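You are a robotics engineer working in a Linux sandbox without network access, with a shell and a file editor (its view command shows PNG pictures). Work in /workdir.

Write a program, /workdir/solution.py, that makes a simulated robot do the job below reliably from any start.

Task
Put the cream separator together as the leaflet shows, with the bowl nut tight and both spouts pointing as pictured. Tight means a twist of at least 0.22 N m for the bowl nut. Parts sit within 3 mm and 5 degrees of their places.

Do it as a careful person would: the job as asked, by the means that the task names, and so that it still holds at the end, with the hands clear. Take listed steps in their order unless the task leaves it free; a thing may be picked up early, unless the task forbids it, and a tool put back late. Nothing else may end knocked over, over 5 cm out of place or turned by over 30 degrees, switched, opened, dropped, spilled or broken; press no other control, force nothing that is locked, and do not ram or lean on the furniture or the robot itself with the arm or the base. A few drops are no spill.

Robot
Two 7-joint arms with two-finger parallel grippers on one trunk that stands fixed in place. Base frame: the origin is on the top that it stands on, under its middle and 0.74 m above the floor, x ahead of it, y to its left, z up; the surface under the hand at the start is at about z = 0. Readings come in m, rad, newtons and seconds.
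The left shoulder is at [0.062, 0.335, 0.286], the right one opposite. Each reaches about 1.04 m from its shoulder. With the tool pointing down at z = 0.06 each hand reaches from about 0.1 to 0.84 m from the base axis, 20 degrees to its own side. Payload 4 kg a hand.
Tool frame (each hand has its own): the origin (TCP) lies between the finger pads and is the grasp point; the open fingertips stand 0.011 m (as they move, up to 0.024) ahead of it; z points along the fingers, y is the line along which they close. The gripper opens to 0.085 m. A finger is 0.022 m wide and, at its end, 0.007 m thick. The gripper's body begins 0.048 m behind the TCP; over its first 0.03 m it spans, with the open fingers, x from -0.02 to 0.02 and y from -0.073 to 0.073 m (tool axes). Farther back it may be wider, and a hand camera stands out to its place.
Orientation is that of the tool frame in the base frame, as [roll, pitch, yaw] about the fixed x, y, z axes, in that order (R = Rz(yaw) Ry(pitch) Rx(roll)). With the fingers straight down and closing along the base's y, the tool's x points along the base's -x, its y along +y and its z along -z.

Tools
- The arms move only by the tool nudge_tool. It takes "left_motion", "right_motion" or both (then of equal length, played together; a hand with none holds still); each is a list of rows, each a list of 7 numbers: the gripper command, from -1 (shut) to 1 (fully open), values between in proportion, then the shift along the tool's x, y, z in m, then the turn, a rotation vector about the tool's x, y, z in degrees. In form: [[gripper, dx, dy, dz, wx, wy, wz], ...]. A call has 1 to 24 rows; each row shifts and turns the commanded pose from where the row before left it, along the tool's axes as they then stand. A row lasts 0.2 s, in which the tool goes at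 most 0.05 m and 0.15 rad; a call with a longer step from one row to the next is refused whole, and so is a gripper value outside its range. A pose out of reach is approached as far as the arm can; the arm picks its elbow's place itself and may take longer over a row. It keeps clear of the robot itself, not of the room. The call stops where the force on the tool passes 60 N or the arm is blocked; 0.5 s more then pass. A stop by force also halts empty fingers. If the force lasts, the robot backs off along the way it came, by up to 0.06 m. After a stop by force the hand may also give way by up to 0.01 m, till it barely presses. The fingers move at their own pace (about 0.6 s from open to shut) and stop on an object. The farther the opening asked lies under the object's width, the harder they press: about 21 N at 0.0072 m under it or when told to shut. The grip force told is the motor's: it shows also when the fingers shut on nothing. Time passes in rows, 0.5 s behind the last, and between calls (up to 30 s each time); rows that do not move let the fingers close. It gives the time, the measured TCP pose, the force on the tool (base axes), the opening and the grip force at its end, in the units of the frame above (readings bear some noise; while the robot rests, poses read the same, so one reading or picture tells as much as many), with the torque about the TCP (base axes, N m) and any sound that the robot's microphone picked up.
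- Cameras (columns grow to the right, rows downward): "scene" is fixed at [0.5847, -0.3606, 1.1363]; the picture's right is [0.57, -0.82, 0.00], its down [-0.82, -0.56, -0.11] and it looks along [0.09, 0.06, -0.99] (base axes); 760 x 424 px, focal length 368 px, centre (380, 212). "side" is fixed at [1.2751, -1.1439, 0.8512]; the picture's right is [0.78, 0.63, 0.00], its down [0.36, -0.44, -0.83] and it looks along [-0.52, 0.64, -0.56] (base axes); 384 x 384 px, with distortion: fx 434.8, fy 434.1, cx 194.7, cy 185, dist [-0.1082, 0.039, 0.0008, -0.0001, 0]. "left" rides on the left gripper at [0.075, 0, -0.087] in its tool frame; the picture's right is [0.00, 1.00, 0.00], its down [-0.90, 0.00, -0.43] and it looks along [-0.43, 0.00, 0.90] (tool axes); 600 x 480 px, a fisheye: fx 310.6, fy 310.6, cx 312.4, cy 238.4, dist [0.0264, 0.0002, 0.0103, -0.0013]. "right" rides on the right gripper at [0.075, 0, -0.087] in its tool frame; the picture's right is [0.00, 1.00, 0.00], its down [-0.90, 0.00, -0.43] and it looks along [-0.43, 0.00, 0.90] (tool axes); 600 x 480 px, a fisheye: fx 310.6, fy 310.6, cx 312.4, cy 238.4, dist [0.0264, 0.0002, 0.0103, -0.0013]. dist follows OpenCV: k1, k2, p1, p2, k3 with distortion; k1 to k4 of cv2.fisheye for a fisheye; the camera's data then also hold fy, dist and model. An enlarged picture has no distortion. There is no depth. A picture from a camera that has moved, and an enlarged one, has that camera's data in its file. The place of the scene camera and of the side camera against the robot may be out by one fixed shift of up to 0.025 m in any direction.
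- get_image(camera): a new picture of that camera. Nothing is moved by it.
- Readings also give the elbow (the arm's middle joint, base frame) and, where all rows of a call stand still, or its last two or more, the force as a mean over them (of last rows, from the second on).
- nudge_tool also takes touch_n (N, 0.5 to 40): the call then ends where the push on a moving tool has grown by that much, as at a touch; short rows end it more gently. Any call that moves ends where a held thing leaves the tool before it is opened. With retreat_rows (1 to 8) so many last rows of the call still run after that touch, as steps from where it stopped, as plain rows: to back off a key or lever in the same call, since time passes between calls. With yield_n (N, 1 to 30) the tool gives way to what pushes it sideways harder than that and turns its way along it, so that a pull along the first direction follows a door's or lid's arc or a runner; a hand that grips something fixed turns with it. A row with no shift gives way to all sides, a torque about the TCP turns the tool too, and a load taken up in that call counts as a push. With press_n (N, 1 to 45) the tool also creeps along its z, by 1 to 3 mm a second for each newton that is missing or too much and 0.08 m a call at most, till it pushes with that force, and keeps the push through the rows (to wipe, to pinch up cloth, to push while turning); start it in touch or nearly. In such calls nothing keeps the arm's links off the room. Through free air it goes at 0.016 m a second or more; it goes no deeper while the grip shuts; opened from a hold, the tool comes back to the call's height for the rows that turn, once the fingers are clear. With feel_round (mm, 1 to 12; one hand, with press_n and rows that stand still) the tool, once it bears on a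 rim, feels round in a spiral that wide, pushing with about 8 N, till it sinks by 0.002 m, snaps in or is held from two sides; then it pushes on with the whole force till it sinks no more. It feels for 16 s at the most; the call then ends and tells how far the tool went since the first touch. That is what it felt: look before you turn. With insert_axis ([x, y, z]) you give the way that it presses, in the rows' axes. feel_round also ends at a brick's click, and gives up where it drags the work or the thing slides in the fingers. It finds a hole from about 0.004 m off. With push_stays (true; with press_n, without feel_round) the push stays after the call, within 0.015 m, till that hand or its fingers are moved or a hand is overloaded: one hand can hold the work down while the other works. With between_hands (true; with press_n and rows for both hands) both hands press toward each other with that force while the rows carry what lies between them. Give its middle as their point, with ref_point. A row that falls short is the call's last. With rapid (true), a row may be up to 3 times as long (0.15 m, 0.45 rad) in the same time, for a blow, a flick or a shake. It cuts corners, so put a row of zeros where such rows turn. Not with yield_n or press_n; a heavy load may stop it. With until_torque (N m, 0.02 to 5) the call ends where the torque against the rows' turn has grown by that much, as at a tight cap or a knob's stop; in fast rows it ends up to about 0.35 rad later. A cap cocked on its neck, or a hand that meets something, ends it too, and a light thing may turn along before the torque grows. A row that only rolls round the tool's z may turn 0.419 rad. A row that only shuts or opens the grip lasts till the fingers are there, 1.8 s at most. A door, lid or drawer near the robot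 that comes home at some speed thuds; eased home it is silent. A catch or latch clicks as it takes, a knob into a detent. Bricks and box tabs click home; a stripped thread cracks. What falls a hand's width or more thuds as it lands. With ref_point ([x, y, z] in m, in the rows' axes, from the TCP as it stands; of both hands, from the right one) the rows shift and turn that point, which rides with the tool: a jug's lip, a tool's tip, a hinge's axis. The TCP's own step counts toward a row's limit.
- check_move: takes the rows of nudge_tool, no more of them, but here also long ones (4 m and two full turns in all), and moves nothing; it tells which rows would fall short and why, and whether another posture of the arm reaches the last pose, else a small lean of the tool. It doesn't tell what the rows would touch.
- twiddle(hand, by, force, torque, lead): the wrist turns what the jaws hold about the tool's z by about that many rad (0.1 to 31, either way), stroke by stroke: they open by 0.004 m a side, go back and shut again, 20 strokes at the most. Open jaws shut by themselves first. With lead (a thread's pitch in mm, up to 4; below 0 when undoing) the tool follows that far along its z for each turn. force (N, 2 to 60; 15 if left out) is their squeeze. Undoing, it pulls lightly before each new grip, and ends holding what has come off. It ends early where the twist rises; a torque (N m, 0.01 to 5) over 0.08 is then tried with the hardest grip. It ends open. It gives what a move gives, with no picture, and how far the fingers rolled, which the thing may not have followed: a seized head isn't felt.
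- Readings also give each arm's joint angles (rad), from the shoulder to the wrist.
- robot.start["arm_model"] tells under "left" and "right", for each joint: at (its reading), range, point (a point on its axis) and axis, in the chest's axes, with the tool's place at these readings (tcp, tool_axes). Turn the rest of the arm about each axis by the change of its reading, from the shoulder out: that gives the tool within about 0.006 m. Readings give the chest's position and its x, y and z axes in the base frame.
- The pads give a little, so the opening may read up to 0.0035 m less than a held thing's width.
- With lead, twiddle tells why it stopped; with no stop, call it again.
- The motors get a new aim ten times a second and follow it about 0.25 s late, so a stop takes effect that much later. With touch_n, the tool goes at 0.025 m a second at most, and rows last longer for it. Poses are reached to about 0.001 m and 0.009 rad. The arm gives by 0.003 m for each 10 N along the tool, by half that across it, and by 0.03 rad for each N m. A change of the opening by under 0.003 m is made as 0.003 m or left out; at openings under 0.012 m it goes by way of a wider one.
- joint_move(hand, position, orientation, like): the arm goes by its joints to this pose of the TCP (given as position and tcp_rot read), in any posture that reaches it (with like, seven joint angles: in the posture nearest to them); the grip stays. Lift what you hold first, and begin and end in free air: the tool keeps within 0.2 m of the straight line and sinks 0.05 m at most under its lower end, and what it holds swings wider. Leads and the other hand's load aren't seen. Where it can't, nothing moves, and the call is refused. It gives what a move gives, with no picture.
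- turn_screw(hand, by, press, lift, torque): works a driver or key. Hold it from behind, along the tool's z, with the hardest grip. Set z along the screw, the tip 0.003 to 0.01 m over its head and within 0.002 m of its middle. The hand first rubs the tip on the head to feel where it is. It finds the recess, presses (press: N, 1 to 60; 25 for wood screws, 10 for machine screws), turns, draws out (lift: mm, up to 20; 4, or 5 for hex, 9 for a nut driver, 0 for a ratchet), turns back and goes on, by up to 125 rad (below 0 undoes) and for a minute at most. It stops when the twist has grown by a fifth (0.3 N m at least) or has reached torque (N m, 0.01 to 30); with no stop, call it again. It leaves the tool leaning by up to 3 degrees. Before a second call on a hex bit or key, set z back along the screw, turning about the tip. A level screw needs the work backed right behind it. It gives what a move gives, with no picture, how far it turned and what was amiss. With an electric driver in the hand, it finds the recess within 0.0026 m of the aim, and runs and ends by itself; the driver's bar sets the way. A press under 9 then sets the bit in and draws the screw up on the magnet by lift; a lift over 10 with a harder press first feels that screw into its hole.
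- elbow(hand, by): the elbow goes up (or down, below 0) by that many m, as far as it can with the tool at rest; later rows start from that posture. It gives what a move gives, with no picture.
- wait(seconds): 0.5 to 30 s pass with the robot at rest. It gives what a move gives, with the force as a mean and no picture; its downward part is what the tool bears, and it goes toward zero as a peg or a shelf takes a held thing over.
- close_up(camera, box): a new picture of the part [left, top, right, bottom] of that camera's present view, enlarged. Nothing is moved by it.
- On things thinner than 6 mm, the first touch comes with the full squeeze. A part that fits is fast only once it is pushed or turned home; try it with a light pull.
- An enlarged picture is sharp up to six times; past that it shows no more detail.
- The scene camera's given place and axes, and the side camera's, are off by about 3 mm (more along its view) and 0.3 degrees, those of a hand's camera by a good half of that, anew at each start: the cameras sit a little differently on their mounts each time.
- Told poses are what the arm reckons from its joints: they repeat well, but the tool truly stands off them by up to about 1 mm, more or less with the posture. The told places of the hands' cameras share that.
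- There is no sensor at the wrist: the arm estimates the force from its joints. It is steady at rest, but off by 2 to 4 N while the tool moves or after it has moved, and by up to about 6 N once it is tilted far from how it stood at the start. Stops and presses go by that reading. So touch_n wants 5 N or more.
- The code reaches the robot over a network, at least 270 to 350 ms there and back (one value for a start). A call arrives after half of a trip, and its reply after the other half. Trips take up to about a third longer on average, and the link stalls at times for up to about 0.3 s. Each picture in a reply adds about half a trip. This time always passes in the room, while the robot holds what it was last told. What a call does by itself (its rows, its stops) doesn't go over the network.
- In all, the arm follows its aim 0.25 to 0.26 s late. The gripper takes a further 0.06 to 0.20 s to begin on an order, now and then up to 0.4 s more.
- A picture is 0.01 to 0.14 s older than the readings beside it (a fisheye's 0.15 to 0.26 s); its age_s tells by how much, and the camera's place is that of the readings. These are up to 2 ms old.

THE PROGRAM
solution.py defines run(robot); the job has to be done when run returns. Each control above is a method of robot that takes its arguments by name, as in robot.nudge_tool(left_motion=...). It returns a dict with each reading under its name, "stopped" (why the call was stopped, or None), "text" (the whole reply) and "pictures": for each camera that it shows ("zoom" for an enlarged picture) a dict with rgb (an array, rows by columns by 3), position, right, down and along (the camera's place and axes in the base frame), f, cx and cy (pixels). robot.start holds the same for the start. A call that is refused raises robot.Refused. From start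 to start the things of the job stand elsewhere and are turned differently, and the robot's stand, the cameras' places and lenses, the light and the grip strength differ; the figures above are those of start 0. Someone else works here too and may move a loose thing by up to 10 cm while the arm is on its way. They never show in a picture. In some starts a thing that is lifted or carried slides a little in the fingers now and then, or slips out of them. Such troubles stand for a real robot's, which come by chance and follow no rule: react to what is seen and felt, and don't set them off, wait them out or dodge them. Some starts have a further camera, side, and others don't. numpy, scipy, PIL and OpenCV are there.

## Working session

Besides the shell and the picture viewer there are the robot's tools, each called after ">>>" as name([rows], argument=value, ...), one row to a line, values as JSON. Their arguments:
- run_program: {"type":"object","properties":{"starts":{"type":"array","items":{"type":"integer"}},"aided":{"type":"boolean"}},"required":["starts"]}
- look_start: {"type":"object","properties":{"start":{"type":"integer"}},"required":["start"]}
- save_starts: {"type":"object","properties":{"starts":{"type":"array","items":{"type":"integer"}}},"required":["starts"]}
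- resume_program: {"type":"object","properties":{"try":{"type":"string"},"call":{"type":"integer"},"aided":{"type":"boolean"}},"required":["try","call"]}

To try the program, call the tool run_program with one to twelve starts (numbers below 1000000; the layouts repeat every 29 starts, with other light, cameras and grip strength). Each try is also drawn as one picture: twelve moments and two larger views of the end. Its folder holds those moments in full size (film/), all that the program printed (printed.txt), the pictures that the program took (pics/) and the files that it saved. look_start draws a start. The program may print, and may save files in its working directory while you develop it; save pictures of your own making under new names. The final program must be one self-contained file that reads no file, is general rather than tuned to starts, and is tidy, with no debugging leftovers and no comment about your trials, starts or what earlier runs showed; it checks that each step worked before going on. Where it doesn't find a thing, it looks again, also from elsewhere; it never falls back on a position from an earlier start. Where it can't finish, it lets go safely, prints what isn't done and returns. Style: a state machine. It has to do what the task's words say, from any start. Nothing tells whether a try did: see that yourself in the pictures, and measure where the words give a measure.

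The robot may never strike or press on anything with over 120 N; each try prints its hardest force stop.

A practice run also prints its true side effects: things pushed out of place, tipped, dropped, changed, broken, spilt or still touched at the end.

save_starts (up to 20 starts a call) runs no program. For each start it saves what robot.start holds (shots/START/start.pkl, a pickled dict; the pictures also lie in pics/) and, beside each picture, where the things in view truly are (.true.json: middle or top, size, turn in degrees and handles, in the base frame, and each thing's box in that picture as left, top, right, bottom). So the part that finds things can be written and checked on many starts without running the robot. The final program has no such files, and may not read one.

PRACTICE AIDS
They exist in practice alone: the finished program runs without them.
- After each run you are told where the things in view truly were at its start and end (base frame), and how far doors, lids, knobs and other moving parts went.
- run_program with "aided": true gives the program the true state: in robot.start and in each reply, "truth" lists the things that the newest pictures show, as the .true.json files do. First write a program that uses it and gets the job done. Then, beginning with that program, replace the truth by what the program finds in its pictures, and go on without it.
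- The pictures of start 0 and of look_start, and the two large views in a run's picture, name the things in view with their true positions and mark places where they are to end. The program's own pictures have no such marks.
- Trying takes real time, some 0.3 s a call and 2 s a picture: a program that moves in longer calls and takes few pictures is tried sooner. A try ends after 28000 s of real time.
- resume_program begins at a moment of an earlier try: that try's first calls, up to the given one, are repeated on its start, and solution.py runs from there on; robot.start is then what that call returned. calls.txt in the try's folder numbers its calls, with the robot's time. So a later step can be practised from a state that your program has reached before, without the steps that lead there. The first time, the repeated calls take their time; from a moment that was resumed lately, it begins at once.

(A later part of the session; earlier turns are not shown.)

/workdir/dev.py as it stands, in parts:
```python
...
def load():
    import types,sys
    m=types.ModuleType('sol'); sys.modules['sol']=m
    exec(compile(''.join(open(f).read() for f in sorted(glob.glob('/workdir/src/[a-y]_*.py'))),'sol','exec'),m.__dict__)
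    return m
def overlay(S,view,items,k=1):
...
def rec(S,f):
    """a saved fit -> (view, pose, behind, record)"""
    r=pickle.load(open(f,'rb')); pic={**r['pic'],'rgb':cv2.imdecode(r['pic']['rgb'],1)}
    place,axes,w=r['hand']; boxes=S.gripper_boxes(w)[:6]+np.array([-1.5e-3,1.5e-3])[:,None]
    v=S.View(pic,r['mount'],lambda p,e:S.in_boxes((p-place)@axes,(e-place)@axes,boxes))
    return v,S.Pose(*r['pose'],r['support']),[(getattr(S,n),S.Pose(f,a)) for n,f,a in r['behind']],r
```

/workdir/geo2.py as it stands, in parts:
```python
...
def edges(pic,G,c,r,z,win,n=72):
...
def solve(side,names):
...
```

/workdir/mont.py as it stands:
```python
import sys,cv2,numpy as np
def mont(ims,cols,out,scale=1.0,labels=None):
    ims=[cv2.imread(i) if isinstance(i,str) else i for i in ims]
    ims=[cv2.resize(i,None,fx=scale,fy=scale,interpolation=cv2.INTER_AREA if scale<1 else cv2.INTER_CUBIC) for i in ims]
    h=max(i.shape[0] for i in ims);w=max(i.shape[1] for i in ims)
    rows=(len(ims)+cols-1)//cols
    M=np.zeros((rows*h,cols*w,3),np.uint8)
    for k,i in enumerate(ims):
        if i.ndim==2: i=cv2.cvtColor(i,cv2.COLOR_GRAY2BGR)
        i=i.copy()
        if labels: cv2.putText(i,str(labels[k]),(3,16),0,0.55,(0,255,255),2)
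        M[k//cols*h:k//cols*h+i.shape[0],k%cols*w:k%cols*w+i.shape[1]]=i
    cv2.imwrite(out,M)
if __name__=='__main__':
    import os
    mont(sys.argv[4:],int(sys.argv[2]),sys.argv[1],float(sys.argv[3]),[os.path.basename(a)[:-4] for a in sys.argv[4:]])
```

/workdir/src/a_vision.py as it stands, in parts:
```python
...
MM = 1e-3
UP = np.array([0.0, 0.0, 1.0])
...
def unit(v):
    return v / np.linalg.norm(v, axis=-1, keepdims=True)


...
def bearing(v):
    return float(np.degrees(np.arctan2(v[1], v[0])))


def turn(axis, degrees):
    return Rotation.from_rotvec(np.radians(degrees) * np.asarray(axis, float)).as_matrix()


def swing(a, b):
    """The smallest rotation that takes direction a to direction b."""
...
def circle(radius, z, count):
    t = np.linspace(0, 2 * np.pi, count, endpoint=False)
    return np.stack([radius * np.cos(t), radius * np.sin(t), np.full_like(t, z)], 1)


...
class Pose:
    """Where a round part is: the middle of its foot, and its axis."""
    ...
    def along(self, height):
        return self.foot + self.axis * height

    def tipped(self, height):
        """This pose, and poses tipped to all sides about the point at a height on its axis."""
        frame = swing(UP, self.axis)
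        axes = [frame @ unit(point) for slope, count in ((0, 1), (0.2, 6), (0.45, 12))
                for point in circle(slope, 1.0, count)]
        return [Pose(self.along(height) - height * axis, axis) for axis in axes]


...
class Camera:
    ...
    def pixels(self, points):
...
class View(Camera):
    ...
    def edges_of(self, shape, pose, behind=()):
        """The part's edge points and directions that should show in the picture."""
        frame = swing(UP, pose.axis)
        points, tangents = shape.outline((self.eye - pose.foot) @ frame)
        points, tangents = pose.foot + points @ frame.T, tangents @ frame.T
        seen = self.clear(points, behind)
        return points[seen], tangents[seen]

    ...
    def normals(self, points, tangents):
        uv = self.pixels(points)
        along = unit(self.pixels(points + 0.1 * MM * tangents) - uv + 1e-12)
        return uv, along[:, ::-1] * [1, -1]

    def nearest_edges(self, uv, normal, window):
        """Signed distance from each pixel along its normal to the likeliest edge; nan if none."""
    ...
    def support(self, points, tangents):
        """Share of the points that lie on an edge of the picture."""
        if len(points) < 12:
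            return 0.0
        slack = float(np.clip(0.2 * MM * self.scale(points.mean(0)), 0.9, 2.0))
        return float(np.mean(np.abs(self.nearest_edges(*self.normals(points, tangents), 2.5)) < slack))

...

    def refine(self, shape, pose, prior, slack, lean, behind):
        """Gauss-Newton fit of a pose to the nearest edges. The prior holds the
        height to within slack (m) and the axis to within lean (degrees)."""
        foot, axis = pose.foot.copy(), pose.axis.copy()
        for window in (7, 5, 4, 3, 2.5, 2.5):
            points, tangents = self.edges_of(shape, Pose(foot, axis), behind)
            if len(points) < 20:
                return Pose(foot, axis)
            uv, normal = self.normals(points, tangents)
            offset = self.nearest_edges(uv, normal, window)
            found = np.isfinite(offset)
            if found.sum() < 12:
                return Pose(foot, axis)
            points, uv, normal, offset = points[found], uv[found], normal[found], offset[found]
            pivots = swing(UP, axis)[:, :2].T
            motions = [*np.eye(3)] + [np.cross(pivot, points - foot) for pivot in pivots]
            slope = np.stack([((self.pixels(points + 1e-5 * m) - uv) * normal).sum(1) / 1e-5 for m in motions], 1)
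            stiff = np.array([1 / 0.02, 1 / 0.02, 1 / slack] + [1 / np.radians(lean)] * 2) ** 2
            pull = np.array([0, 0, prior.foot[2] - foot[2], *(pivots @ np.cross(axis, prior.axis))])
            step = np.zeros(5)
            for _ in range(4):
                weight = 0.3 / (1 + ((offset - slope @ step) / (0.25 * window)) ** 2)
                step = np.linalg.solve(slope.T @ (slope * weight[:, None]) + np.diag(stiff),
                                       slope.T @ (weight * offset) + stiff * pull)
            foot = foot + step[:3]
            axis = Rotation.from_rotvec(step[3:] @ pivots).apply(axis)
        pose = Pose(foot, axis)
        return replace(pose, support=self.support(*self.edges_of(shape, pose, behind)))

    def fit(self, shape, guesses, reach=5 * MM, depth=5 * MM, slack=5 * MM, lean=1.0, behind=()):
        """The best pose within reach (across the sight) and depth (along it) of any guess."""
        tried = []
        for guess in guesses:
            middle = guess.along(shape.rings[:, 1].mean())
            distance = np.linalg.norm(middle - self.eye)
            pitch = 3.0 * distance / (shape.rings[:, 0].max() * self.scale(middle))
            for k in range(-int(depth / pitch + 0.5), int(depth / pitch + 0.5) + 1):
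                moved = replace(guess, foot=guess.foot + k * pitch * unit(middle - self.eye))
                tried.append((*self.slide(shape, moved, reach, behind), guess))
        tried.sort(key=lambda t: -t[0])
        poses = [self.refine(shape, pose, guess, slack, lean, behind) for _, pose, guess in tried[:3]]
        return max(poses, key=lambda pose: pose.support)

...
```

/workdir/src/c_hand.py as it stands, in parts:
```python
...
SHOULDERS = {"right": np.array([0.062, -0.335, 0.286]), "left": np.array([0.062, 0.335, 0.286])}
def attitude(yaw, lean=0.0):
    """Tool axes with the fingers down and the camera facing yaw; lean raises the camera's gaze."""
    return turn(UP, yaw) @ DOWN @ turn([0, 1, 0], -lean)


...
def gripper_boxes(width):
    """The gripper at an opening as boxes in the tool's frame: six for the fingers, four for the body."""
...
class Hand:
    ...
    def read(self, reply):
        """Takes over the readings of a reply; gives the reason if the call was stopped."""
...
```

View /workdir/v/m.png

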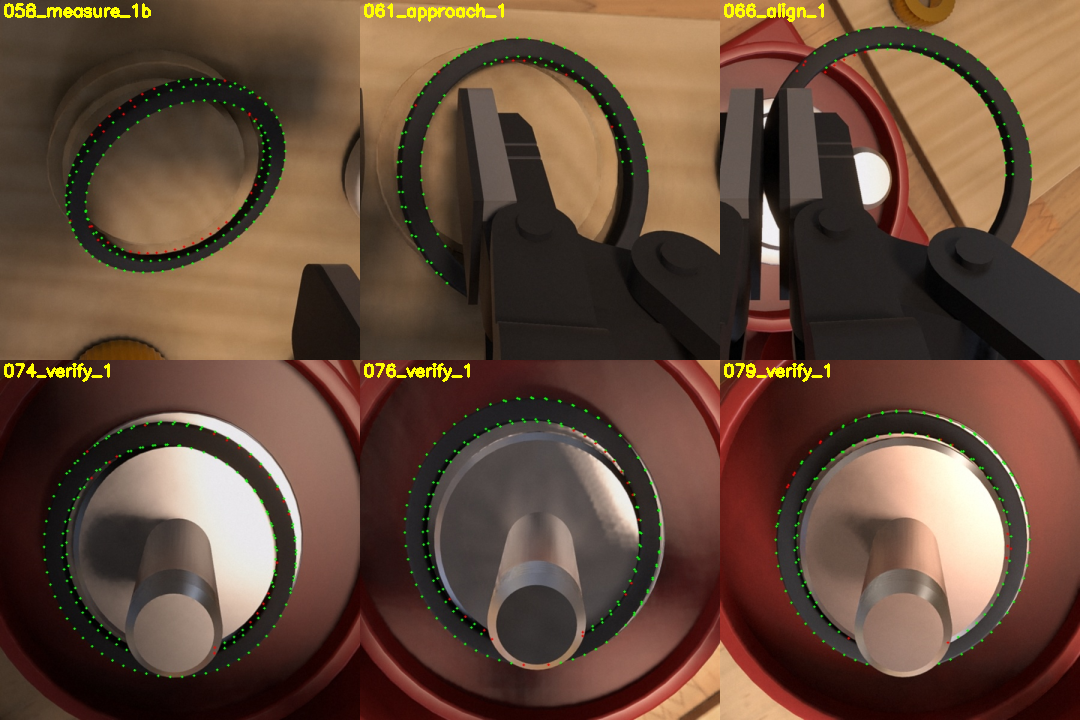

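```bash
cd /workdir && cat > t15.py <<'E'
from dev import *
S=load()
for s in range(29,41):
    f=sorted(glob.glob(f'runs/028_start{s}/ov/*_align_1*.pkl'))
    best=None
    n0=f[0].split('/')[-1][:3]
    r=max((pickle.load(open(x,'rb')) for x in f if x.split('/')[-1][:3]==n0),key=lambda r:r['support'])
    place,axes,w=r['hand']; foot,axis=r['pose']
    hf,ha=(foot-place)@axes, axis@axes
    A=S.attitude(145,-50); A=S.swing(A@ha,S.UP)@A
    P=np.array([0,0,.0933])-A@hf
    post=np.vstack([S.circle(.008,z,24) for z in np.arange(.093,.164,.003)])
    def gap(w):
        loc=(post-P)@A; g=[]
        for lo,hi in S.gripper_boxes(w):
            o=np.maximum(lo-loc,loc-hi); g.append((np.linalg.norm(np.maximum(o,0),axis=1)+np.minimum(o.max(1),0)).min())
        return min(g)*1e3
    cs=np.array([[x,y,.024] for x in(-.011,.011) for y in (-.009,.009)])@A.T+P
    v=pickle.load(open(sorted(glob.glob(f'runs/028_start{s}/ov/*_verify_1*.pkl'))[0],'rb'))
    g=v['guesses'][0][0]; vf,va=v['pose']
    print(s,'held',hf*1e3,'pitch %.0f roll %.0f'%(np.degrees(np.arctan2(-ha[0],-ha[2])),np.degrees(np.arcsin(ha[1]))),'gap %.1f %.1f'%(gap(.0044),gap(.0165)),'low %.1f'%(cs[:,2].min()*1e3),'| out',(vf-g)*1e3,'tilt %.1f to %.0f'%(S.Pose(vf,va).tilt,S.bearing(va)))
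E
python3 t15.py
```

```text
29 held [-11.93  28.01  27.78] pitch -43 roll 6 gap 3.0 0.2 low 92.9 | out [ 0.27 -0.8   1.95] tilt 3.3 to 180
30 held [-11.89  30.66  30.84] pitch -45 roll 6 gap 6.6 3.8 low 94.5 | out [-0.61  2.41  3.85] tilt 8.8 to 97
31 held [-16.41  26.61  30.16] pitch -37 roll 16 gap 1.3 -2.1 low 91.1 | out [-0.56 -0.09 -0.05] tilt 0.9 to 97
32 held [-11.92  30.25  27.98] pitch -45 roll 5 gap 5.3 1.6 low 93.5 | out [0.34 1.09 2.81] tilt 6.7 to 92
33 held [-11.94  27.5   25.36] pitch -50 roll 3 gap 3.8 2.6 low 92.9 | out [ 0.24 -2.12  0.83] tilt 1.5 to 164
34 held [-12.01  28.89  24.96] pitch -52 roll 1 gap 4.9 3.8 low 94.1 | out [-0.55 -0.74  1.05] tilt 3.9 to 135
35 held [-15.91  30.95  28.48] pitch -45 roll 2 gap 2.6 -0.4 low 98.2 | out [-0.62  4.4   4.28] tilt 10.7 to 98
36 held [-13.13  31.62  30.78] pitch -51 roll 7 gap 11.5 8.3 low 94.5 | out [-1.42  4.94  4.13] tilt 3.8 to 118
37 held [-12.59  27.75  23.56] pitch -50 roll 2 gap 2.3 0.8 low 92.8 | out [-0.24 -0.19 -0.02] tilt 1.4 to -136
38 held [-13.69  29.42  23.54] pitch -47 roll 2 gap 1.4 -0.6 low 93.9 | out [0.22 0.51 0.21] tilt 1.1 to -173
39 held [-15.42  29.72  26.54] pitch -45 roll 4 gap 1.2 -0.4 low 95.3 | out [-0.92  3.23  3.55] tilt 9.2 to 107
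40 held [-12.25  28.65  27.25] pitch -51 roll 6 gap 7.6 4.8 low 92.4 | out [-0.89  2.3   3.75] tilt 8.8 to 113
```

```bash
cd /workdir && python3 mont.py v/m.png 3 0.75 $(for s in 35 36 40 37 33 31; do ls runs/028_start$s/ov/*_align_1*.jpg | head -1; done)
```

```text
(no output)
```

View /workdir/v/m.png

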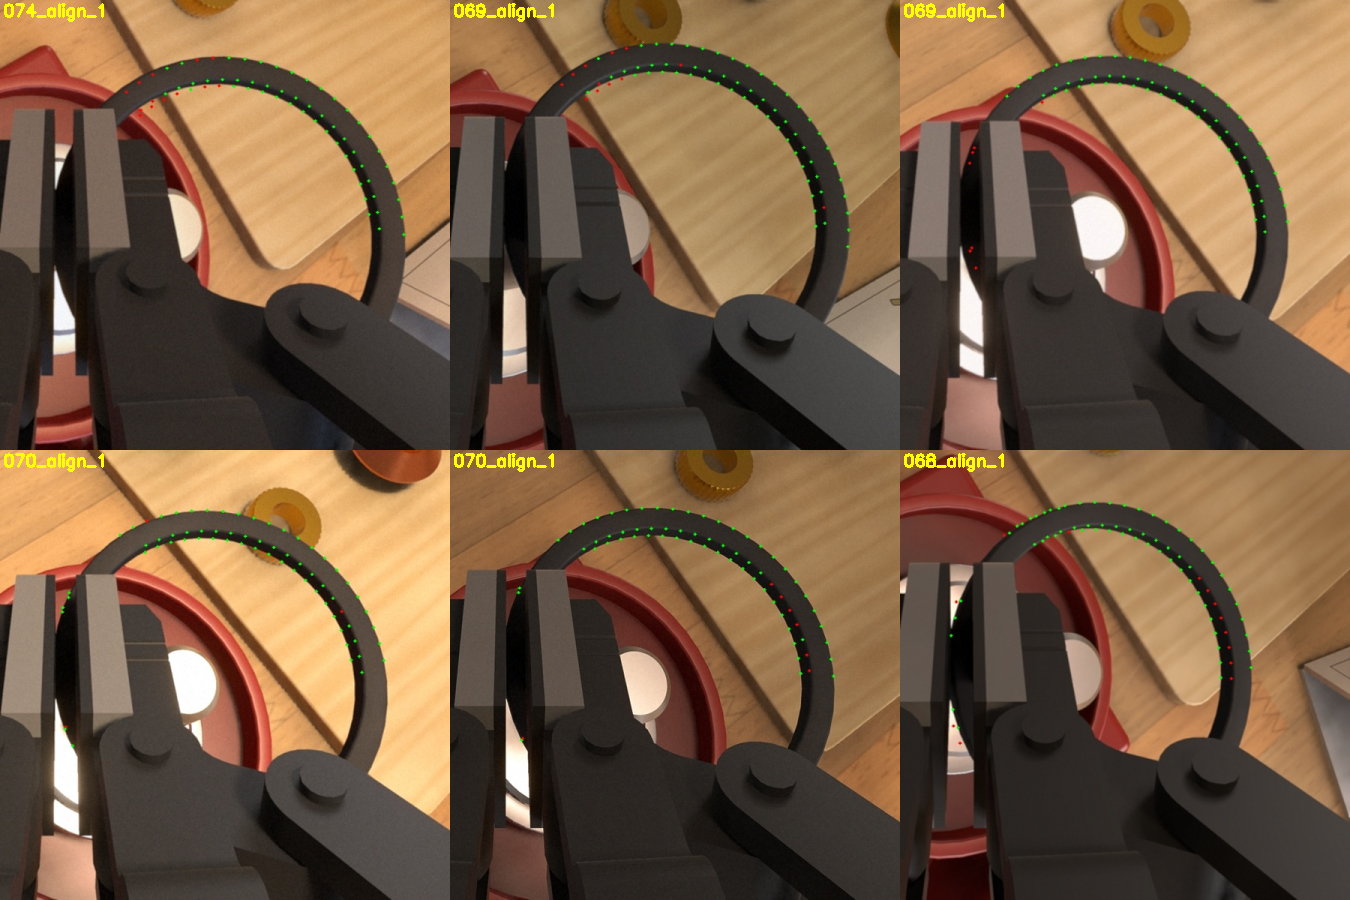

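```bash
cd /workdir && cat > t16.py <<'E'
from dev import *
import sys
S=load(); MM=1e-3; UP=S.UP
from scipy.spatial.transform import Rotation
def refine(self, shape, pose, anchor, local, sig, lean, prior):
    foot, axis = pose.foot.copy(), pose.axis.copy()
    for window in (12,9,7, 5, 4, 3, 3):
        points, tangents = self.edges_of(shape, S.Pose(foot, axis))
        uv, normal = self.normals(points, tangents)
        offset = self.nearest_edges(uv, normal, window)
        found = np.isfinite(offset)
        points, uv, normal, offset = points[found], uv[found], normal[found], offset[found]
        pivots = S.swing(UP, axis)[:, :2].T
        motions = [*np.eye(3)] + [np.cross(pivot, points - foot) for pivot in pivots]
        slope = np.stack([((self.pixels(points + 1e-5 * m) - uv) * normal).sum(1) / 1e-5 for m in motions], 1)
        arm=S.swing(prior.axis,axis)@local
        J=sig@np.c_[np.eye(3),np.cross(pivots,arm).T]; e=sig@(anchor-foot-arm)
        stiff = np.array([0,0,0] + [1 / np.radians(lean)] * 2) ** 2
        pull = np.array([0, 0, 0, *(pivots @ np.cross(axis, prior.axis))])
        step = np.zeros(5)
        for _ in range(4):
            weight = 0.3 / (1 + ((offset - slope @ step) / (0.25 * window)) ** 2)
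            step = np.linalg.solve(slope.T @ (slope * weight[:, None]) + np.diag(stiff)+J.T@J, slope.T @ (weight * offset) + stiff * pull+J.T@e)
        foot = foot + step[:3]
        axis = Rotation.from_rotvec(step[3:] @ pivots).apply(axis)
    pose = S.Pose(foot, axis); pose.support=self.support(*self.edges_of(shape, pose)); return pose
ims=[]
for s in range(29,41):
    f=sorted(glob.glob(f'runs/028_start{s}/ov/*_align_1*.pkl'))[0]
    v,pose,_,r=rec(S,f); place,axes,w=r['hand']
    prior=S.Pose(*r['guesses'][0])
    side=-S.unit(axes[:,1]-prior.axis*(axes[:,1]@prior.axis))
    local=side*.028+prior.axis*.002
    up=axes@np.array([np.sin(np.radians(50)),0,-np.cos(np.radians(50))])
    anchor=place+axes@np.array([-.011,0,.024])+up*.0035
    sig=np.array([axes[:,1]/.00005,up/.0002,np.cross(axes[:,1],up)/.0005])
    p=refine(v,S.GASKET,pose,anchor,local,sig,10,prior)
    hf,ha=(pose.foot-place)@axes, pose.axis@axes
    A=S.attitude(145,-50); A=S.swing(A@ha,S.UP)@A
    d=A@((p.foot-pose.foot)@axes); na=A@(p.axis@axes); h2=p.axis@axes
    vv=pickle.load(open(sorted(glob.glob(f'runs/028_start{s}/ov/*_verify_1*.pkl'))[0],'rb'))
    print(s,'sup %.2f %.2f'%(pose.support,p.support),'held',(p.foot-place)@axes*1e3,'pitch %.0f roll %.0f'%(np.degrees(np.arctan2(-h2[0],-h2[2])),np.degrees(np.arcsin(h2[1]))),'pred',d*1e3,'tilt %.0f to %.0f'%(S.Pose(d,na).tilt,S.bearing(na)),'| out',(vv['pose'][0]-vv['guesses'][0][0])*1e3)
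    ims.append(cv2.resize(overlay(S,v,[(S.GASKET,p)]),(380,380)))
cv2.imwrite('v/m.png',np.vstack([np.hstack(ims[i:i+4]) for i in (0,4,8)]))
E
python3 t16.py
```

```text
29 sup 0.87 0.79 held [-11.33  27.58  26.16] pitch -41 roll 7 pred [-0.22  0.86  1.54] tilt 2 to 168 | out [ 0.27 -0.8   1.95]
30 sup 0.88 0.63 held [-9.96 27.85 25.07] pitch -35 roll 3 pred [-0.28  4.31  5.12] tilt 10 to 128 | out [-0.61  2.41  3.85]
31 sup 0.75 0.62 held [-15.49  26.21  28.67] pitch -36 roll 17 pred [0.35 0.81 1.56] tilt 1 to -132 | out [-0.56 -0.09 -0.05]
32 sup 0.72 0.83 held [-10.36  27.93  23.71] pitch -39 roll 2 pred [-0.09  3.27  3.91] tilt 7 to 120 | out [0.34 1.09 2.81]
33 sup 0.86 0.88 held [-11.56  27.71  24.83] pitch -50 roll 5 pred [-0.24 -0.05  0.65] tilt 2 to -112 | out [ 0.24 -2.12  0.83]
34 sup 0.94 0.90 held [-10.71  27.99  22.59] pitch -52 roll 1 pred [-0.34  1.4   2.46] tilt 0 to 33 | out [-0.55 -0.74  1.05]
35 sup 0.73 0.41 held [-10.33  27.92  23.77] pitch -59 roll 1 pred [2.41 2.38 7.14] tilt 14 to -30 | out [-0.62  4.4   4.28]
36 sup 0.75 0.64 held [-10.65  27.92  23.54] pitch -42 roll 2 pred [-0.81  5.96  6.  ] tilt 10 to 118 | out [-1.42  4.94  4.13]
37 sup 0.91 0.80 held [-11.73  27.84  23.43] pitch -54 roll 3 pred [ 0.33 -0.31  0.75] tilt 4 to -51 | out [-0.24 -0.19 -0.02]
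38 sup 0.88 0.55 held [-10.12  27.98  23.15] pitch -61 roll 0 pred [2.62 0.02 2.84] tilt 14 to -30 | out [0.22 0.51 0.21]
39 sup 0.85 0.42 held [-11.11  27.82  24.26] pitch -59 roll 3 pred [2.46 1.02 4.51] tilt 14 to -31 | out [-0.92  3.23  3.55]
40 sup 0.88 0.96 held [-11.54  27.7   24.9 ] pitch -48 roll 5 pred [-0.47  1.73  1.92] tilt 3 to 131 | out [-0.89  2.3   3.75]
```

View /workdir/v/m.png

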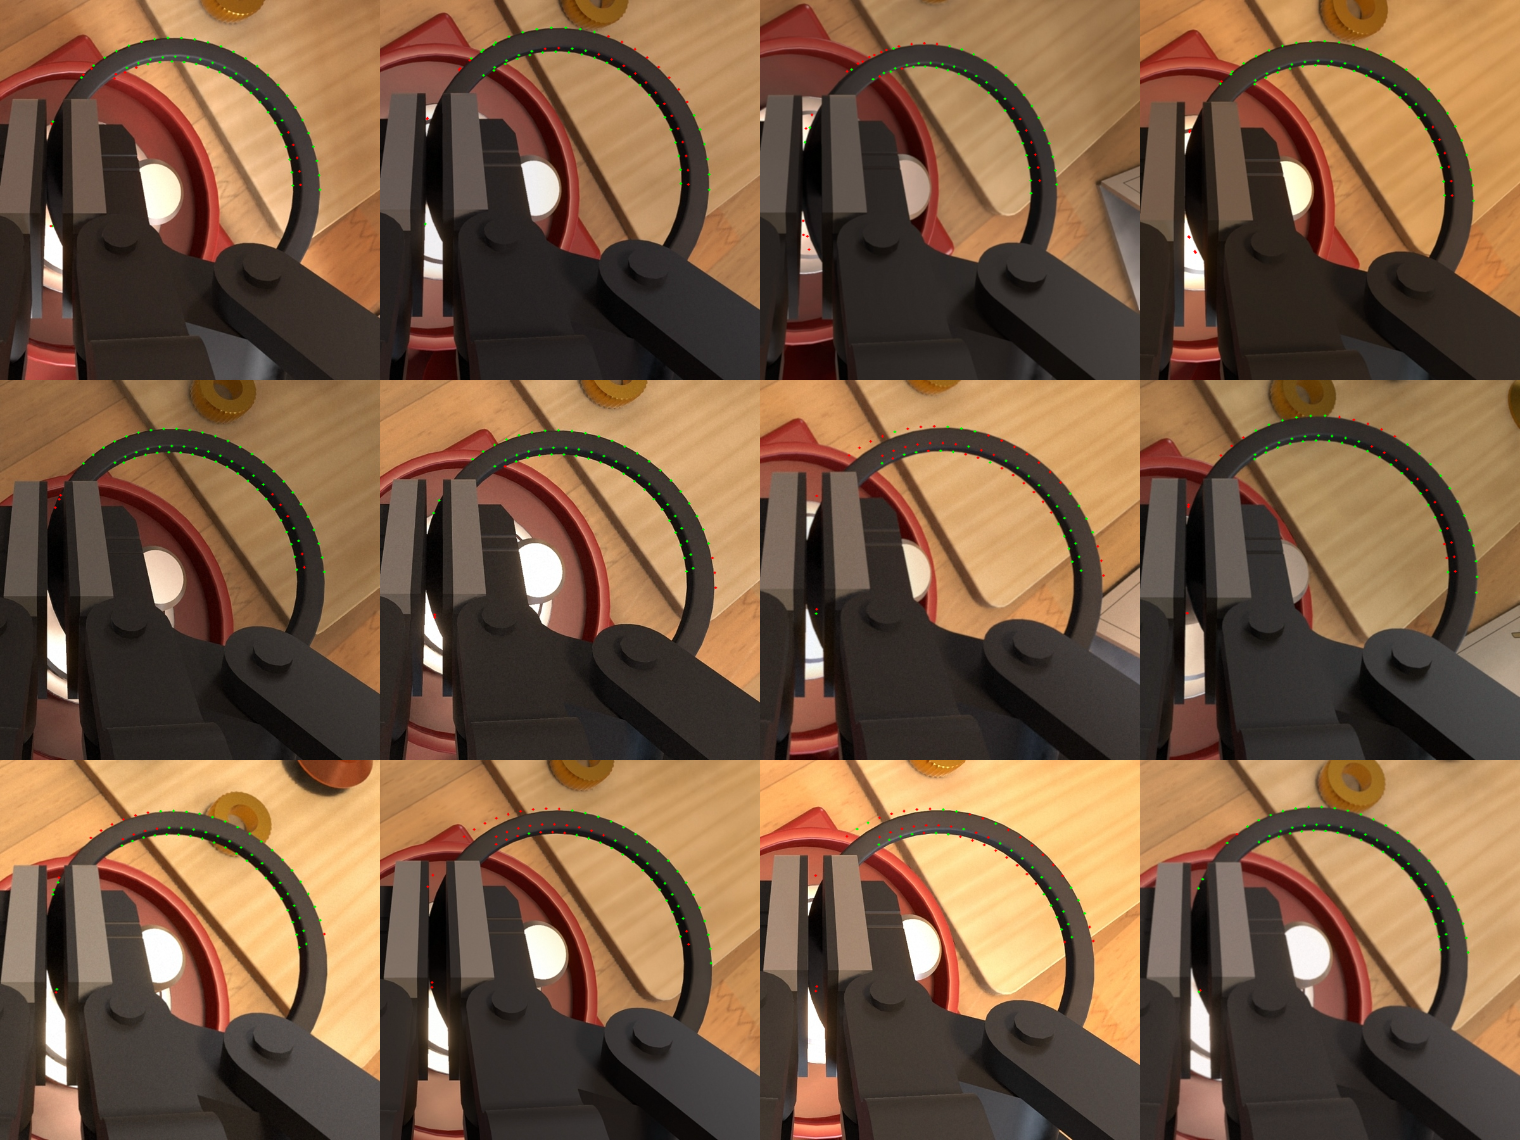

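```bash
cd /workdir && sed -i 's/sig=np.array(\[axes\[:,1\]\/.00005,up\/.0002,np.cross(axes\[:,1\],up)\/.0005\])/A1,A2,A3,L=map(float,sys.argv[1:5]); sig=np.array([axes[:,1]\/A1,up\/A2,np.cross(axes[:,1],up)\/A3])*1e3/; s/sig,10,prior/sig,L,prior/' t16.py && for a in "0.05 0.1 5 10" "0.05 0.1 5 1"; do echo $a; python3 t16.py $a; done
```

```text
0.05 0.1 5 10
29 sup 0.87 0.84 held [-11.3   27.59  26.21] pitch -42 roll 7 pred [-0.18  0.82  1.53] tilt 2 to 172 | out [ 0.27 -0.8   1.95]
30 sup 0.88 0.63 held [-9.88 27.87 25.17] pitch -36 roll 3 pred [-0.18  4.22  5.12] tilt 9 to 125 | out [-0.61  2.41  3.85]
31 sup 0.75 0.71 held [-15.59  26.17  28.49] pitch -35 roll 17 pred [0.23 0.97 1.63] tilt 2 to 175 | out [-0.56 -0.09 -0.05]
32 sup 0.72 0.83 held [-10.37  27.93  23.71] pitch -39 roll 2 pred [-0.09  3.28  3.9 ] tilt 7 to 121 | out [0.34 1.09 2.81]
33 sup 0.86 0.88 held [-11.54  27.71  24.85] pitch -50 roll 5 pred [-0.22 -0.07  0.65] tilt 2 to -107 | out [ 0.24 -2.12  0.83]
34 sup 0.94 0.93 held [-10.99  27.97  22.28] pitch -50 roll 1 pred [-0.68  1.65  2.42] tilt 2 to 141 | out [-0.55 -0.74  1.05]
35 sup 0.73 0.76 held [-12.49  27.92  21.3 ] pitch -39 roll 2 pred [-0.26  4.26  7.36] tilt 6 to 139 | out [-0.62  4.4   4.28]
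36 sup 0.75 0.62 held [-10.68  27.92  23.54] pitch -42 roll 2 pred [-0.82  5.97  5.98] tilt 11 to 119 | out [-1.42  4.94  4.13]
37 sup 0.91 0.96 held [-12.17  27.82  22.99] pitch -51 roll 4 pred [-0.17  0.06  0.69] tilt 1 to -101 | out [-0.24 -0.19 -0.02]
38 sup 0.88 0.64 held [-12.51  27.99  20.23] pitch -42 roll 0 pred [-0.46  2.18  3.08] tilt 5 to 132 | out [0.22 0.51 0.21]
39 sup 0.85 0.93 held [-13.37  27.79  21.88] pitch -41 roll 4 pred [-0.21  2.92  4.59] tilt 4 to 142 | out [-0.92  3.23  3.55]
40 sup 0.88 0.96 held [-11.52  27.71  24.93] pitch -48 roll 5 pred [-0.44  1.71  1.92] tilt 3 to 130 | out [-0.89  2.3   3.75]
0.05 0.1 5 1
29 sup 0.87 0.84 held [-11.37  27.59  26.32] pitch -41 roll 7 pred [-0.16  0.8   1.4 ] tilt 2 to 175 | out [ 0.27 -0.8   1.95]
30 sup 0.88 0.20 held [-12.4   26.61  30.54] pitch -38 roll 15 pred [ 1.81  3.63 -0.58] tilt 10 to -161 | out [-0.61  2.41  3.85]
31 sup 0.75 0.70 held [-15.53  26.2   28.5 ] pitch -36 roll 17 pred [0.26 0.92 1.66] tilt 1 to -130 | out [-0.56 -0.09 -0.05]
32 sup 0.72 0.17 held [-12.85  26.84  29.06] pitch -41 roll 13 pred [ 1.97  2.63 -1.69] tilt 9 to -152 | out [0.34 1.09 2.81]
33 sup 0.86 0.86 held [-11.67  27.71  24.82] pitch -49 roll 5 pred [-0.3  -0.01  0.57] tilt 2 to -134 | out [ 0.24 -2.12  0.83]
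34 sup 0.94 0.24 held [-12.83  27.63  24.51] pitch -43 roll 7 pred [ 0.01  1.52 -0.4 ] tilt 11 to 178 | out [-0.55 -0.74  1.05]
35 sup 0.73 0.14 held [-16.28  26.04  28.47] pitch -42 roll 18 pred [ 2.58  4.17 -0.46] tilt 16 to -134 | out [-0.62  4.4   4.28]
36 sup 0.75 0.09 held [-14.24  25.7   32.24] pitch -46 roll 20 pred [ 3.62  4.39 -2.45] tilt 14 to -144 | out [-1.42  4.94  4.13]
37 sup 0.91 0.88 held [-12.36  27.81  23.04] pitch -49 roll 4 pred [-0.24  0.11  0.51] tilt 2 to -145 | out [-0.24 -0.19 -0.02]
38 sup 0.88 0.15 held [-13.85  27.22  25.85] pitch -47 roll 10 pred [ 2.53  0.86 -1.75] tilt 9 to -125 | out [0.22 0.51 0.21]
39 sup 0.85 0.19 held [-14.99  26.99  26.11] pitch -43 roll 12 pred [1.58 2.28 0.41] tilt 8 to -138 | out [-0.92  3.23  3.55]
40 sup 0.88 0.89 held [-11.65  27.69  25.05] pitch -48 roll 6 pred [-0.44  1.7   1.75] tilt 4 to 140 | out [-0.89  2.3   3.75]
```

```bash
cd /workdir && cp -r src src_028 && python3 - <<'E'
import re
def sub(f,a,b,n=1):
    s=open(f).read(); assert s.count(a)>=1,(f,a); 
    if n==1: assert s.count(a)==1,(f,a,s.count(a))
    open(f,'w').write(s.replace(a,b))
A='src/a_vision.py'
sub(A,'''    def tipped(self, height):
        """This pose, and poses tipped to all sides about the point at a height on its axis."""
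''','''    def tipped(self, pivot):
        """This pose, and poses tipped to all sides about a point."""
''')
sub(A,"return [Pose(self.along(height) - height * axis, axis) for axis in axes]","return [Pose(pivot + swing(self.axis, axis) @ (self.foot - pivot), axis) for axis in axes]")
sub(A,'''    def refine(self, shape, pose, prior, slack, lean, behind):
        """Gauss-Newton fit of a pose to the nearest edges. The prior holds the
        height to within slack (m) and the axis to within lean (degrees)."""
''','''    def refine(self, shape, pose, prior, slack, lean, behind, pinch):
        """Gauss-Newton fit of a pose to the nearest edges. The prior holds the height to within slack (m) and the
        axis to within lean (degrees). A point at which the wall is pinched can only slide along the wall."""
''')
sub(A,'''            stiff = np.array([1 / 0.02, 1 / 0.02, 1 / slack] + [1 / np.radians(lean)] * 2) ** 2
            pull = np.array([0, 0, prior.foot[2] - foot[2], *(pivots @ np.cross(axis, prior.axis))])
            step = np.zeros(5)
            for _ in range(4):
                weight = 0.3 / (1 + ((offset - slope @ step) / (0.25 * window)) ** 2)
                step = np.linalg.solve(slope.T @ (slope * weight[:, None]) + np.diag(stiff),
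                                       slope.T @ (weight * offset) + stiff * pull)
''','''            stiff = np.diag([1 / 0.02, 1 / 0.02, 1 / slack] + [1 / np.radians(lean)] * 2) ** 2
            pull = stiff @ [0, 0, prior.foot[2] - foot[2], *(pivots @ np.cross(axis, prior.axis))]
            if pinch is not None:
                arm = swing(prior.axis, axis) @ (pinch - prior.foot)
                across = np.array([axis, unit(arm)]) / (0.07 * MM)
                tie = across @ np.c_[np.eye(3), np.cross(pivots, arm).T]
                stiff, pull = stiff + tie.T @ tie, pull + tie.T @ across @ (pinch - foot - arm)
            step = np.zeros(5)
            for _ in range(4):
                weight = 0.3 / (1 + ((offset - slope @ step) / (0.25 * window)) ** 2)
                step = np.linalg.solve(slope.T @ (slope * weight[:, None]) + stiff, slope.T @ (weight * offset) + pull)
''')
sub(A,"slack=5 * MM, lean=1.0, behind=()):","slack=5 * MM, lean=1.0, behind=(), pinch=None):")
sub(A,"self.refine(shape, pose, guess, slack, lean, behind)","self.refine(shape, pose, guess, slack, lean, behind, pinch)")
E
cat > t17.py <<'E'
from dev import *
import sys
S=load(); MM=1e-3; UP=S.UP
for s in range(29,41):
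    f=sorted(glob.glob(f'runs/028_start{s}/ov/*_align_1*.pkl'))[0]
    v,pose,_,r=rec(S,f); place,axes,w=r['hand']
    prior=S.Pose(*r['guesses'][0])
    side=-S.unit(axes[:,1]-prior.axis*(axes[:,1]@prior.axis))
    pin=prior.foot+side*.028+prior.axis*.002
    dy=(pin-place)@axes[:,1]; pin=pin-dy*axes[:,1]; prior.foot=prior.foot-dy*axes[:,1]
    up=axes@np.array([np.sin(np.radians(50)),0,-np.cos(np.radians(50))])
    h=(pin-place-axes@np.array([-.011,0,.024]))@up
    p=v.fit(S.GASKET,prior.tipped(pin),reach=float(sys.argv[1])*MM,depth=0,slack=.02,lean=10,pinch=pin)
    hf,ha=(pose.foot-place)@axes, pose.axis@axes
    A=S.attitude(145,-50); A=S.swing(A@ha,S.UP)@A
    d=A@((p.foot-pose.foot)@axes); h2=p.axis@axes;h0=prior.axis@axes
    vv=pickle.load(open(sorted(glob.glob(f'runs/028_start{s}/ov/*_verify_1*.pkl'))[0],'rb'))
    print(s,'h %.1f'%(h*1e3),'sup %.2f %.2f'%(pose.support,p.support),'pitch %.0f>%.0f roll %.0f>%.0f'%(np.degrees(np.arctan2(-h0[0],-h0[2])),np.degrees(np.arctan2(-h2[0],-h2[2])),np.degrees(np.arcsin(h0[1])),np.degrees(np.arcsin(h2[1]))),'pred',d*1e3,'| out',(vv['pose'][0]-vv['guesses'][0][0])*1e3)
E
python3 t17.py 4; python3 t17.py 8
```

```text
29 h 3.1 sup 0.87 0.86 pitch -42>-42 roll 12>6 pred [-0.16  0.78  1.44] | out [ 0.27 -0.8   1.95]
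30 h 1.9 sup 0.88 0.68 pitch -39>-35 roll 16>3 pred [-0.23  4.06  4.56] | out [-0.61  2.41  3.85]
31 h 2.8 sup 0.75 0.74 pitch -37>-35 roll 19>17 pred [0.19 0.77 1.22] | out [-0.56 -0.09 -0.05]
32 h 3.2 sup 0.72 0.83 pitch -41>-39 roll 14>2 pred [-0.07  3.24  3.77] | out [0.34 1.09 2.81]
33 h 2.7 sup 0.86 0.90 pitch -49>-51 roll 8>4 pred [-0.06 -0.26  0.16] | out [ 0.24 -2.12  0.83]
34 h 2.8 sup 0.94 0.94 pitch -44>-51 roll 9>0 pred [-0.5   1.48  2.09] | out [-0.55 -0.74  1.05]
35 h 2.7 sup 0.73 0.76 pitch -43>-39 roll 19>1 pred [-0.16  4.1   6.71] | out [-0.62  4.4   4.28]
36 h 3.0 sup 0.75 0.64 pitch -47>-42 roll 20>1 pred [-0.75  5.85  5.72] | out [-1.42  4.94  4.13]
37 h 3.9 sup 0.91 0.97 pitch -50>-51 roll 9>4 pred [-0.25  0.15  0.92] | out [-0.24 -0.19 -0.02]
38 h 4.0 sup 0.88 0.66 pitch -47>-43 roll 12>1 pred [-0.41  2.1   3.1 ] | out [0.22 0.51 0.21]
39 h 2.4 sup 0.85 0.88 pitch -44>-41 roll 15>3 pred [-0.09  2.66  3.75] | out [-0.92  3.23  3.55]
40 h 3.5 sup 0.88 0.96 pitch -48>-48 roll 10>5 pred [-0.45  1.72  1.94] | out [-0.89  2.3   3.75]
29 h 3.1 sup 0.87 0.86 pitch -42>-42 roll 12>6 pred [-0.16  0.78  1.44] | out [ 0.27 -0.8   1.95]
30 h 1.9 sup 0.88 0.68 pitch -39>-35 roll 16>3 pred [-0.23  4.06  4.56] | out [-0.61  2.41  3.85]
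31 h 2.8 sup 0.75 0.74 pitch -37>-35 roll 19>17 pred [0.19 0.77 1.22] | out [-0.56 -0.09 -0.05]
32 h 3.2 sup 0.72 0.83 pitch -41>-39 roll 14>2 pred [-0.07  3.24  3.77] | out [0.34 1.09 2.81]
33 h 2.7 sup 0.86 0.90 pitch -49>-51 roll 8>4 pred [-0.06 -0.26  0.16] | out [ 0.24 -2.12  0.83]
34 h 2.8 sup 0.94 0.94 pitch -44>-51 roll 9>0 pred [-0.5   1.48  2.09] | out [-0.55 -0.74  1.05]
35 h 2.7 sup 0.73 0.76 pitch -43>-39 roll 19>1 pred [-0.16  4.1   6.71] | out [-0.62  4.4   4.28]
36 h 3.0 sup 0.75 0.64 pitch -47>-42 roll 20>1 pred [-0.75  5.85  5.72] | out [-1.42  4.94  4.13]
37 h 3.9 sup 0.91 0.97 pitch -50>-51 roll 9>4 pred [-0.25  0.15  0.92] | out [-0.24 -0.19 -0.02]
38 h 4.0 sup 0.88 0.66 pitch -47>-43 roll 12>1 pred [-0.41  2.1   3.1 ] | out [0.22 0.51 0.21]
39 h 2.4 sup 0.85 0.88 pitch -44>-41 roll 15>3 pred [-0.09  2.66  3.75] | out [-0.92  3.23  3.55]
40 h 3.5 sup 0.88 0.96 pitch -48>-48 roll 10>5 pred [-0.45  1.72  1.94] | out [-0.89  2.3   3.75]
```

```bash
cd /workdir && grep -h "locate(1)" runs/028_start*/log.txt | awk '{print $4,$6,$7,$8}' | head -30 | tr '\n' ';'; cat > t18.py <<'E'
from dev import *
S=load()
sh=S.SHOULDERS['right']
def j(place,A,sw=0):
    w=place-0.31*A[:,2]; d=w-sh; L=np.linalg.norm(d); u=d/L
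    a=(0.42**2-0.40**2+L*L)/(2*L); h=np.sqrt(0.42**2-a*a)
    n=S.turn(u,sw)@S.unit(S.UP-u*u[2]); e=sh+a*u+h*n; f=S.unit(w-e)
    side=S.unit(np.cross(n,u)); fw=np.cross(f,side)
    z=A[:,2]
    j5=np.degrees(np.arctan2(z@side,z@fw))
    return np.degrees(np.arccos(f@z)), j5, L
for name,p in (('peg',np.array([.67,-.34,.04])),('pegup',np.array([.67,-.34,.10])),('stand',np.array([.545,-.19,.11])),('over',np.array([.545,-.19,.22]))):
    for yaw in (145,210,225,240,255,270):
        print(name,yaw,' '.join('%3.0f/%4.0f'%j(p,S.attitude(yaw,l))[:2] for l in (0,-15,-25,-35,-50,-60)),'L %.2f'%j(p,S.attitude(yaw,-50))[2])
E
python3 t18.py
```

```text
APPROACH right 150 0;APPROACH right 180 -1;APPROACH right 150 0;APPROACH right 180 -1;APPROACH right 180 1;APPROACH right 150 1;APPROACH right 180 1;APPROACH right 150 1;APPROACH right 150 1;APPROACH right 180 1;APPROACH right 150 1;APPROACH right 150 0;APPROACH right 180 -1;APPROACH right 150 0;APPROACH right 180 -1;APPROACH right 180 1;APPROACH right 150 1;APPROACH right 150 1;APPROACH right 180 1;APPROACH right 180 -1;APPROACH right 150 1;APPROACH right 180 -1;APPROACH right 180 0;APPROACH right 180 -1;APPROACH right 150 0;APPROACH right 180 -1;APPROACH right 150 0;APPROACH right 165 -1;APPROACH right 180 1;APPROACH right 150 1;peg 145  53/ 180  35/-163  27/-141  26/-108  39/ -75  52/ -66 L 0.44
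peg 210  53/ 180  34/ 165  25/ 141  23/ 104  38/  67  51/  59 L 0.42
peg 225  53/ 180  39/ 161  34/ 141  34/ 118  45/  92  55/  84 L 0.48
peg 240  53/-180  44/ 160  43/ 144  45/ 128  54/ 111  63/ 103 L 0.53
peg 255  53/ 180  50/ 160  52/ 148  56/ 136  65/ 124  73/ 117 L 0.60
peg 270  53/ 180  56/ 162  61/ 152  67/ 143  77/ 133  85/ 128 L 0.66
pegup 145  59/ 180  42/-166  33/-148  29/-121  38/ -84  49/ -71 L 0.43
pegup 210  59/ 180  41/ 167  31/ 149  26/ 120  35/  77  48/  64 L 0.42
pegup 225  59/ 180  45/ 164  39/ 147  38/ 126  45/  99  54/  88 L 0.47
pegup 240  59/ 180  51/ 162  48/ 147  50/ 133  57/ 115  64/ 106 L 0.53
pegup 255  59/ 180  56/ 162  57/ 150  61/ 139  69/ 126  75/ 119 L 0.59
pegup 270  59/ 180  62/ 163  66/ 153  71/ 145  81/ 134  88/ 128 L 0.65
stand 145  53/-180  42/-161  40/-143  41/-125  51/-105  60/ -97 L 0.40
stand 210  53/ 180  32/ 172  19/ 157  12/  97  32/  37  52/  30 L 0.28
stand 225  53/-180  35/ 166  26/ 145  24/ 110  38/  71  53/  61 L 0.32
stand 240  53/ 180  40/ 162  35/ 142  35/ 120  46/  95  57/  86 L 0.37
stand 255  53/-180  45/ 160  43/ 144  46/ 129  55/ 112  64/ 105 L 0.43
stand 270  53/-180  50/ 160  52/ 147  56/ 136  65/ 124  72/ 118 L 0.49
over 145  67/-180  57/-165  53/-151  52/-137  57/-116  64/-106 L 0.42
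over 210  67/-180  49/ 175  36/ 167  24/ 151  19/  81  32/  49 L 0.31
over 225  67/-180  51/ 169  42/ 157  35/ 138  36/  99  45/  80 L 0.34
over 240  67/ 180  55/ 166  49/ 152  46/ 136  50/ 111  57/  98 L 0.39
over 255  67/-180  59/ 164  57/ 151  57/ 138  62/ 120  68/ 111 L 0.45
over 270  67/-180  64/ 163  65/ 152  67/ 142  73/ 128  79/ 121 L 0.51
```

```bash
cd /workdir && grep -H FLOAT runs/028_start{29,31,33}/log.txt | grep fit | cut -c15-130; python3 mont.py v/m.png 4 0.6 $(for s in 29 33; do for k in measure approach align verify; do ls runs/028_start$s/ov/*_${k}_15.jpg | head -1; done; done)
```

```text
29/log.txt:[360]   fit measure FLOAT d [-1.5 -0.1  0.2] at [ 668.6 -420.9    9.9] tilt 0.6 0.72
29/log.txt:[360]   fit measure FLOAT d [0.1 0.  0. ] at [ 668.7 -420.9   10. ] tilt 0.2 0.72
29/log.txt:[363]   fit approach FLOAT d [ 0.1  0.4 -0.5] at [ 668.9 -420.6    9.5] tilt 0.7 0.72
29/log.txt:[368]   fit align FLOAT d [ 0.1 -0.3 -0.5] at [ 548.6 -191.3  205.9] tilt 0.6 0.54
29/log.txt:[369]   fit align FLOAT d [-0.1 -0.3 -0.8] at [ 548.4 -191.2  205.6] tilt 1.0 0.55
29/log.txt:[369]   fit align FLOAT d [  9.1  -1.9 -11.2] at [ 557.6 -192.8  195.2] tilt 10.5 0.39
29/log.txt:[379]   fit verify FLOAT d [-0.4  0.2  0.2] at [ 547.8 -191.3  174.8] tilt 0.6 0.83
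31/log.txt:[358]   fit measure FLOAT d [-0.5 -0.3 -0.1] at [ 671.1 -402.3    9.8] tilt 0.5 0.75
31/log.txt:[358]   fit measure FLOAT d [ 0.1 -0.  -0. ] at [ 671.3 -402.3   10. ] tilt 0.1 0.77
31/log.txt:[361]   fit approach FLOAT d [-0.2 -0.1 -0.6] at [ 671.1 -402.4    9.4] tilt 0.7 0.72
31/log.txt:[366]   fit align FLOAT d [-0.1 -1.  -0.5] at [ 544.  -190.3  206.2] tilt 0.9 0.60
31/log.txt:[367]   fit align FLOAT d [  6.9  -2.6 -18.3] at [ 551.  -191.9  188.4] tilt 5.0 0.42
31/log.txt:[367]   fit align FLOAT d [ 4.9 -1.8 -9.6] at [ 548.9 -191.1  197.1] tilt 24.6 0.48
31/log.txt:[376]   fit verify FLOAT d [-1.2  0.5 -2.9] at [ 540.5 -189.5  171.7] tilt 1.6 0.61
33/log.txt:[355]   fit measure FLOAT d [-0.3  1.6 -0.1] at [ 678.4 -417.2   10. ] tilt 0.3 0.80
33/log.txt:[355]   fit measure FLOAT d [ 0.  -0.   0.1] at [ 678.4 -417.2   10.1] tilt 0.1 0.81
33/log.txt:[358]   fit approach FLOAT d [-0.2  0.  -0.2] at [ 678.2 -417.1    9.8] tilt 0.5 0.77
33/log.txt:[363]   fit align FLOAT d [-0.4 -0.  -0.3] at [ 545.1 -185.1  207.3] tilt 0.8 0.62
33/log.txt:[364]   fit align FLOAT d [-0.3  0.1 -0.2] at [ 545.2 -185.   207.4] tilt 0.8 0.57
33/log.txt:[364]   fit align FLOAT d [  3.7   0.8 -11.6] at [ 549.2 -184.2  196. ] tilt 24.4 0.38
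33/log.txt:[371]   fit verify FLOAT d [-1.8 -0.5 -3.6] at [ 541.2 -185.7  171. ] tilt 1.2 0.66
```

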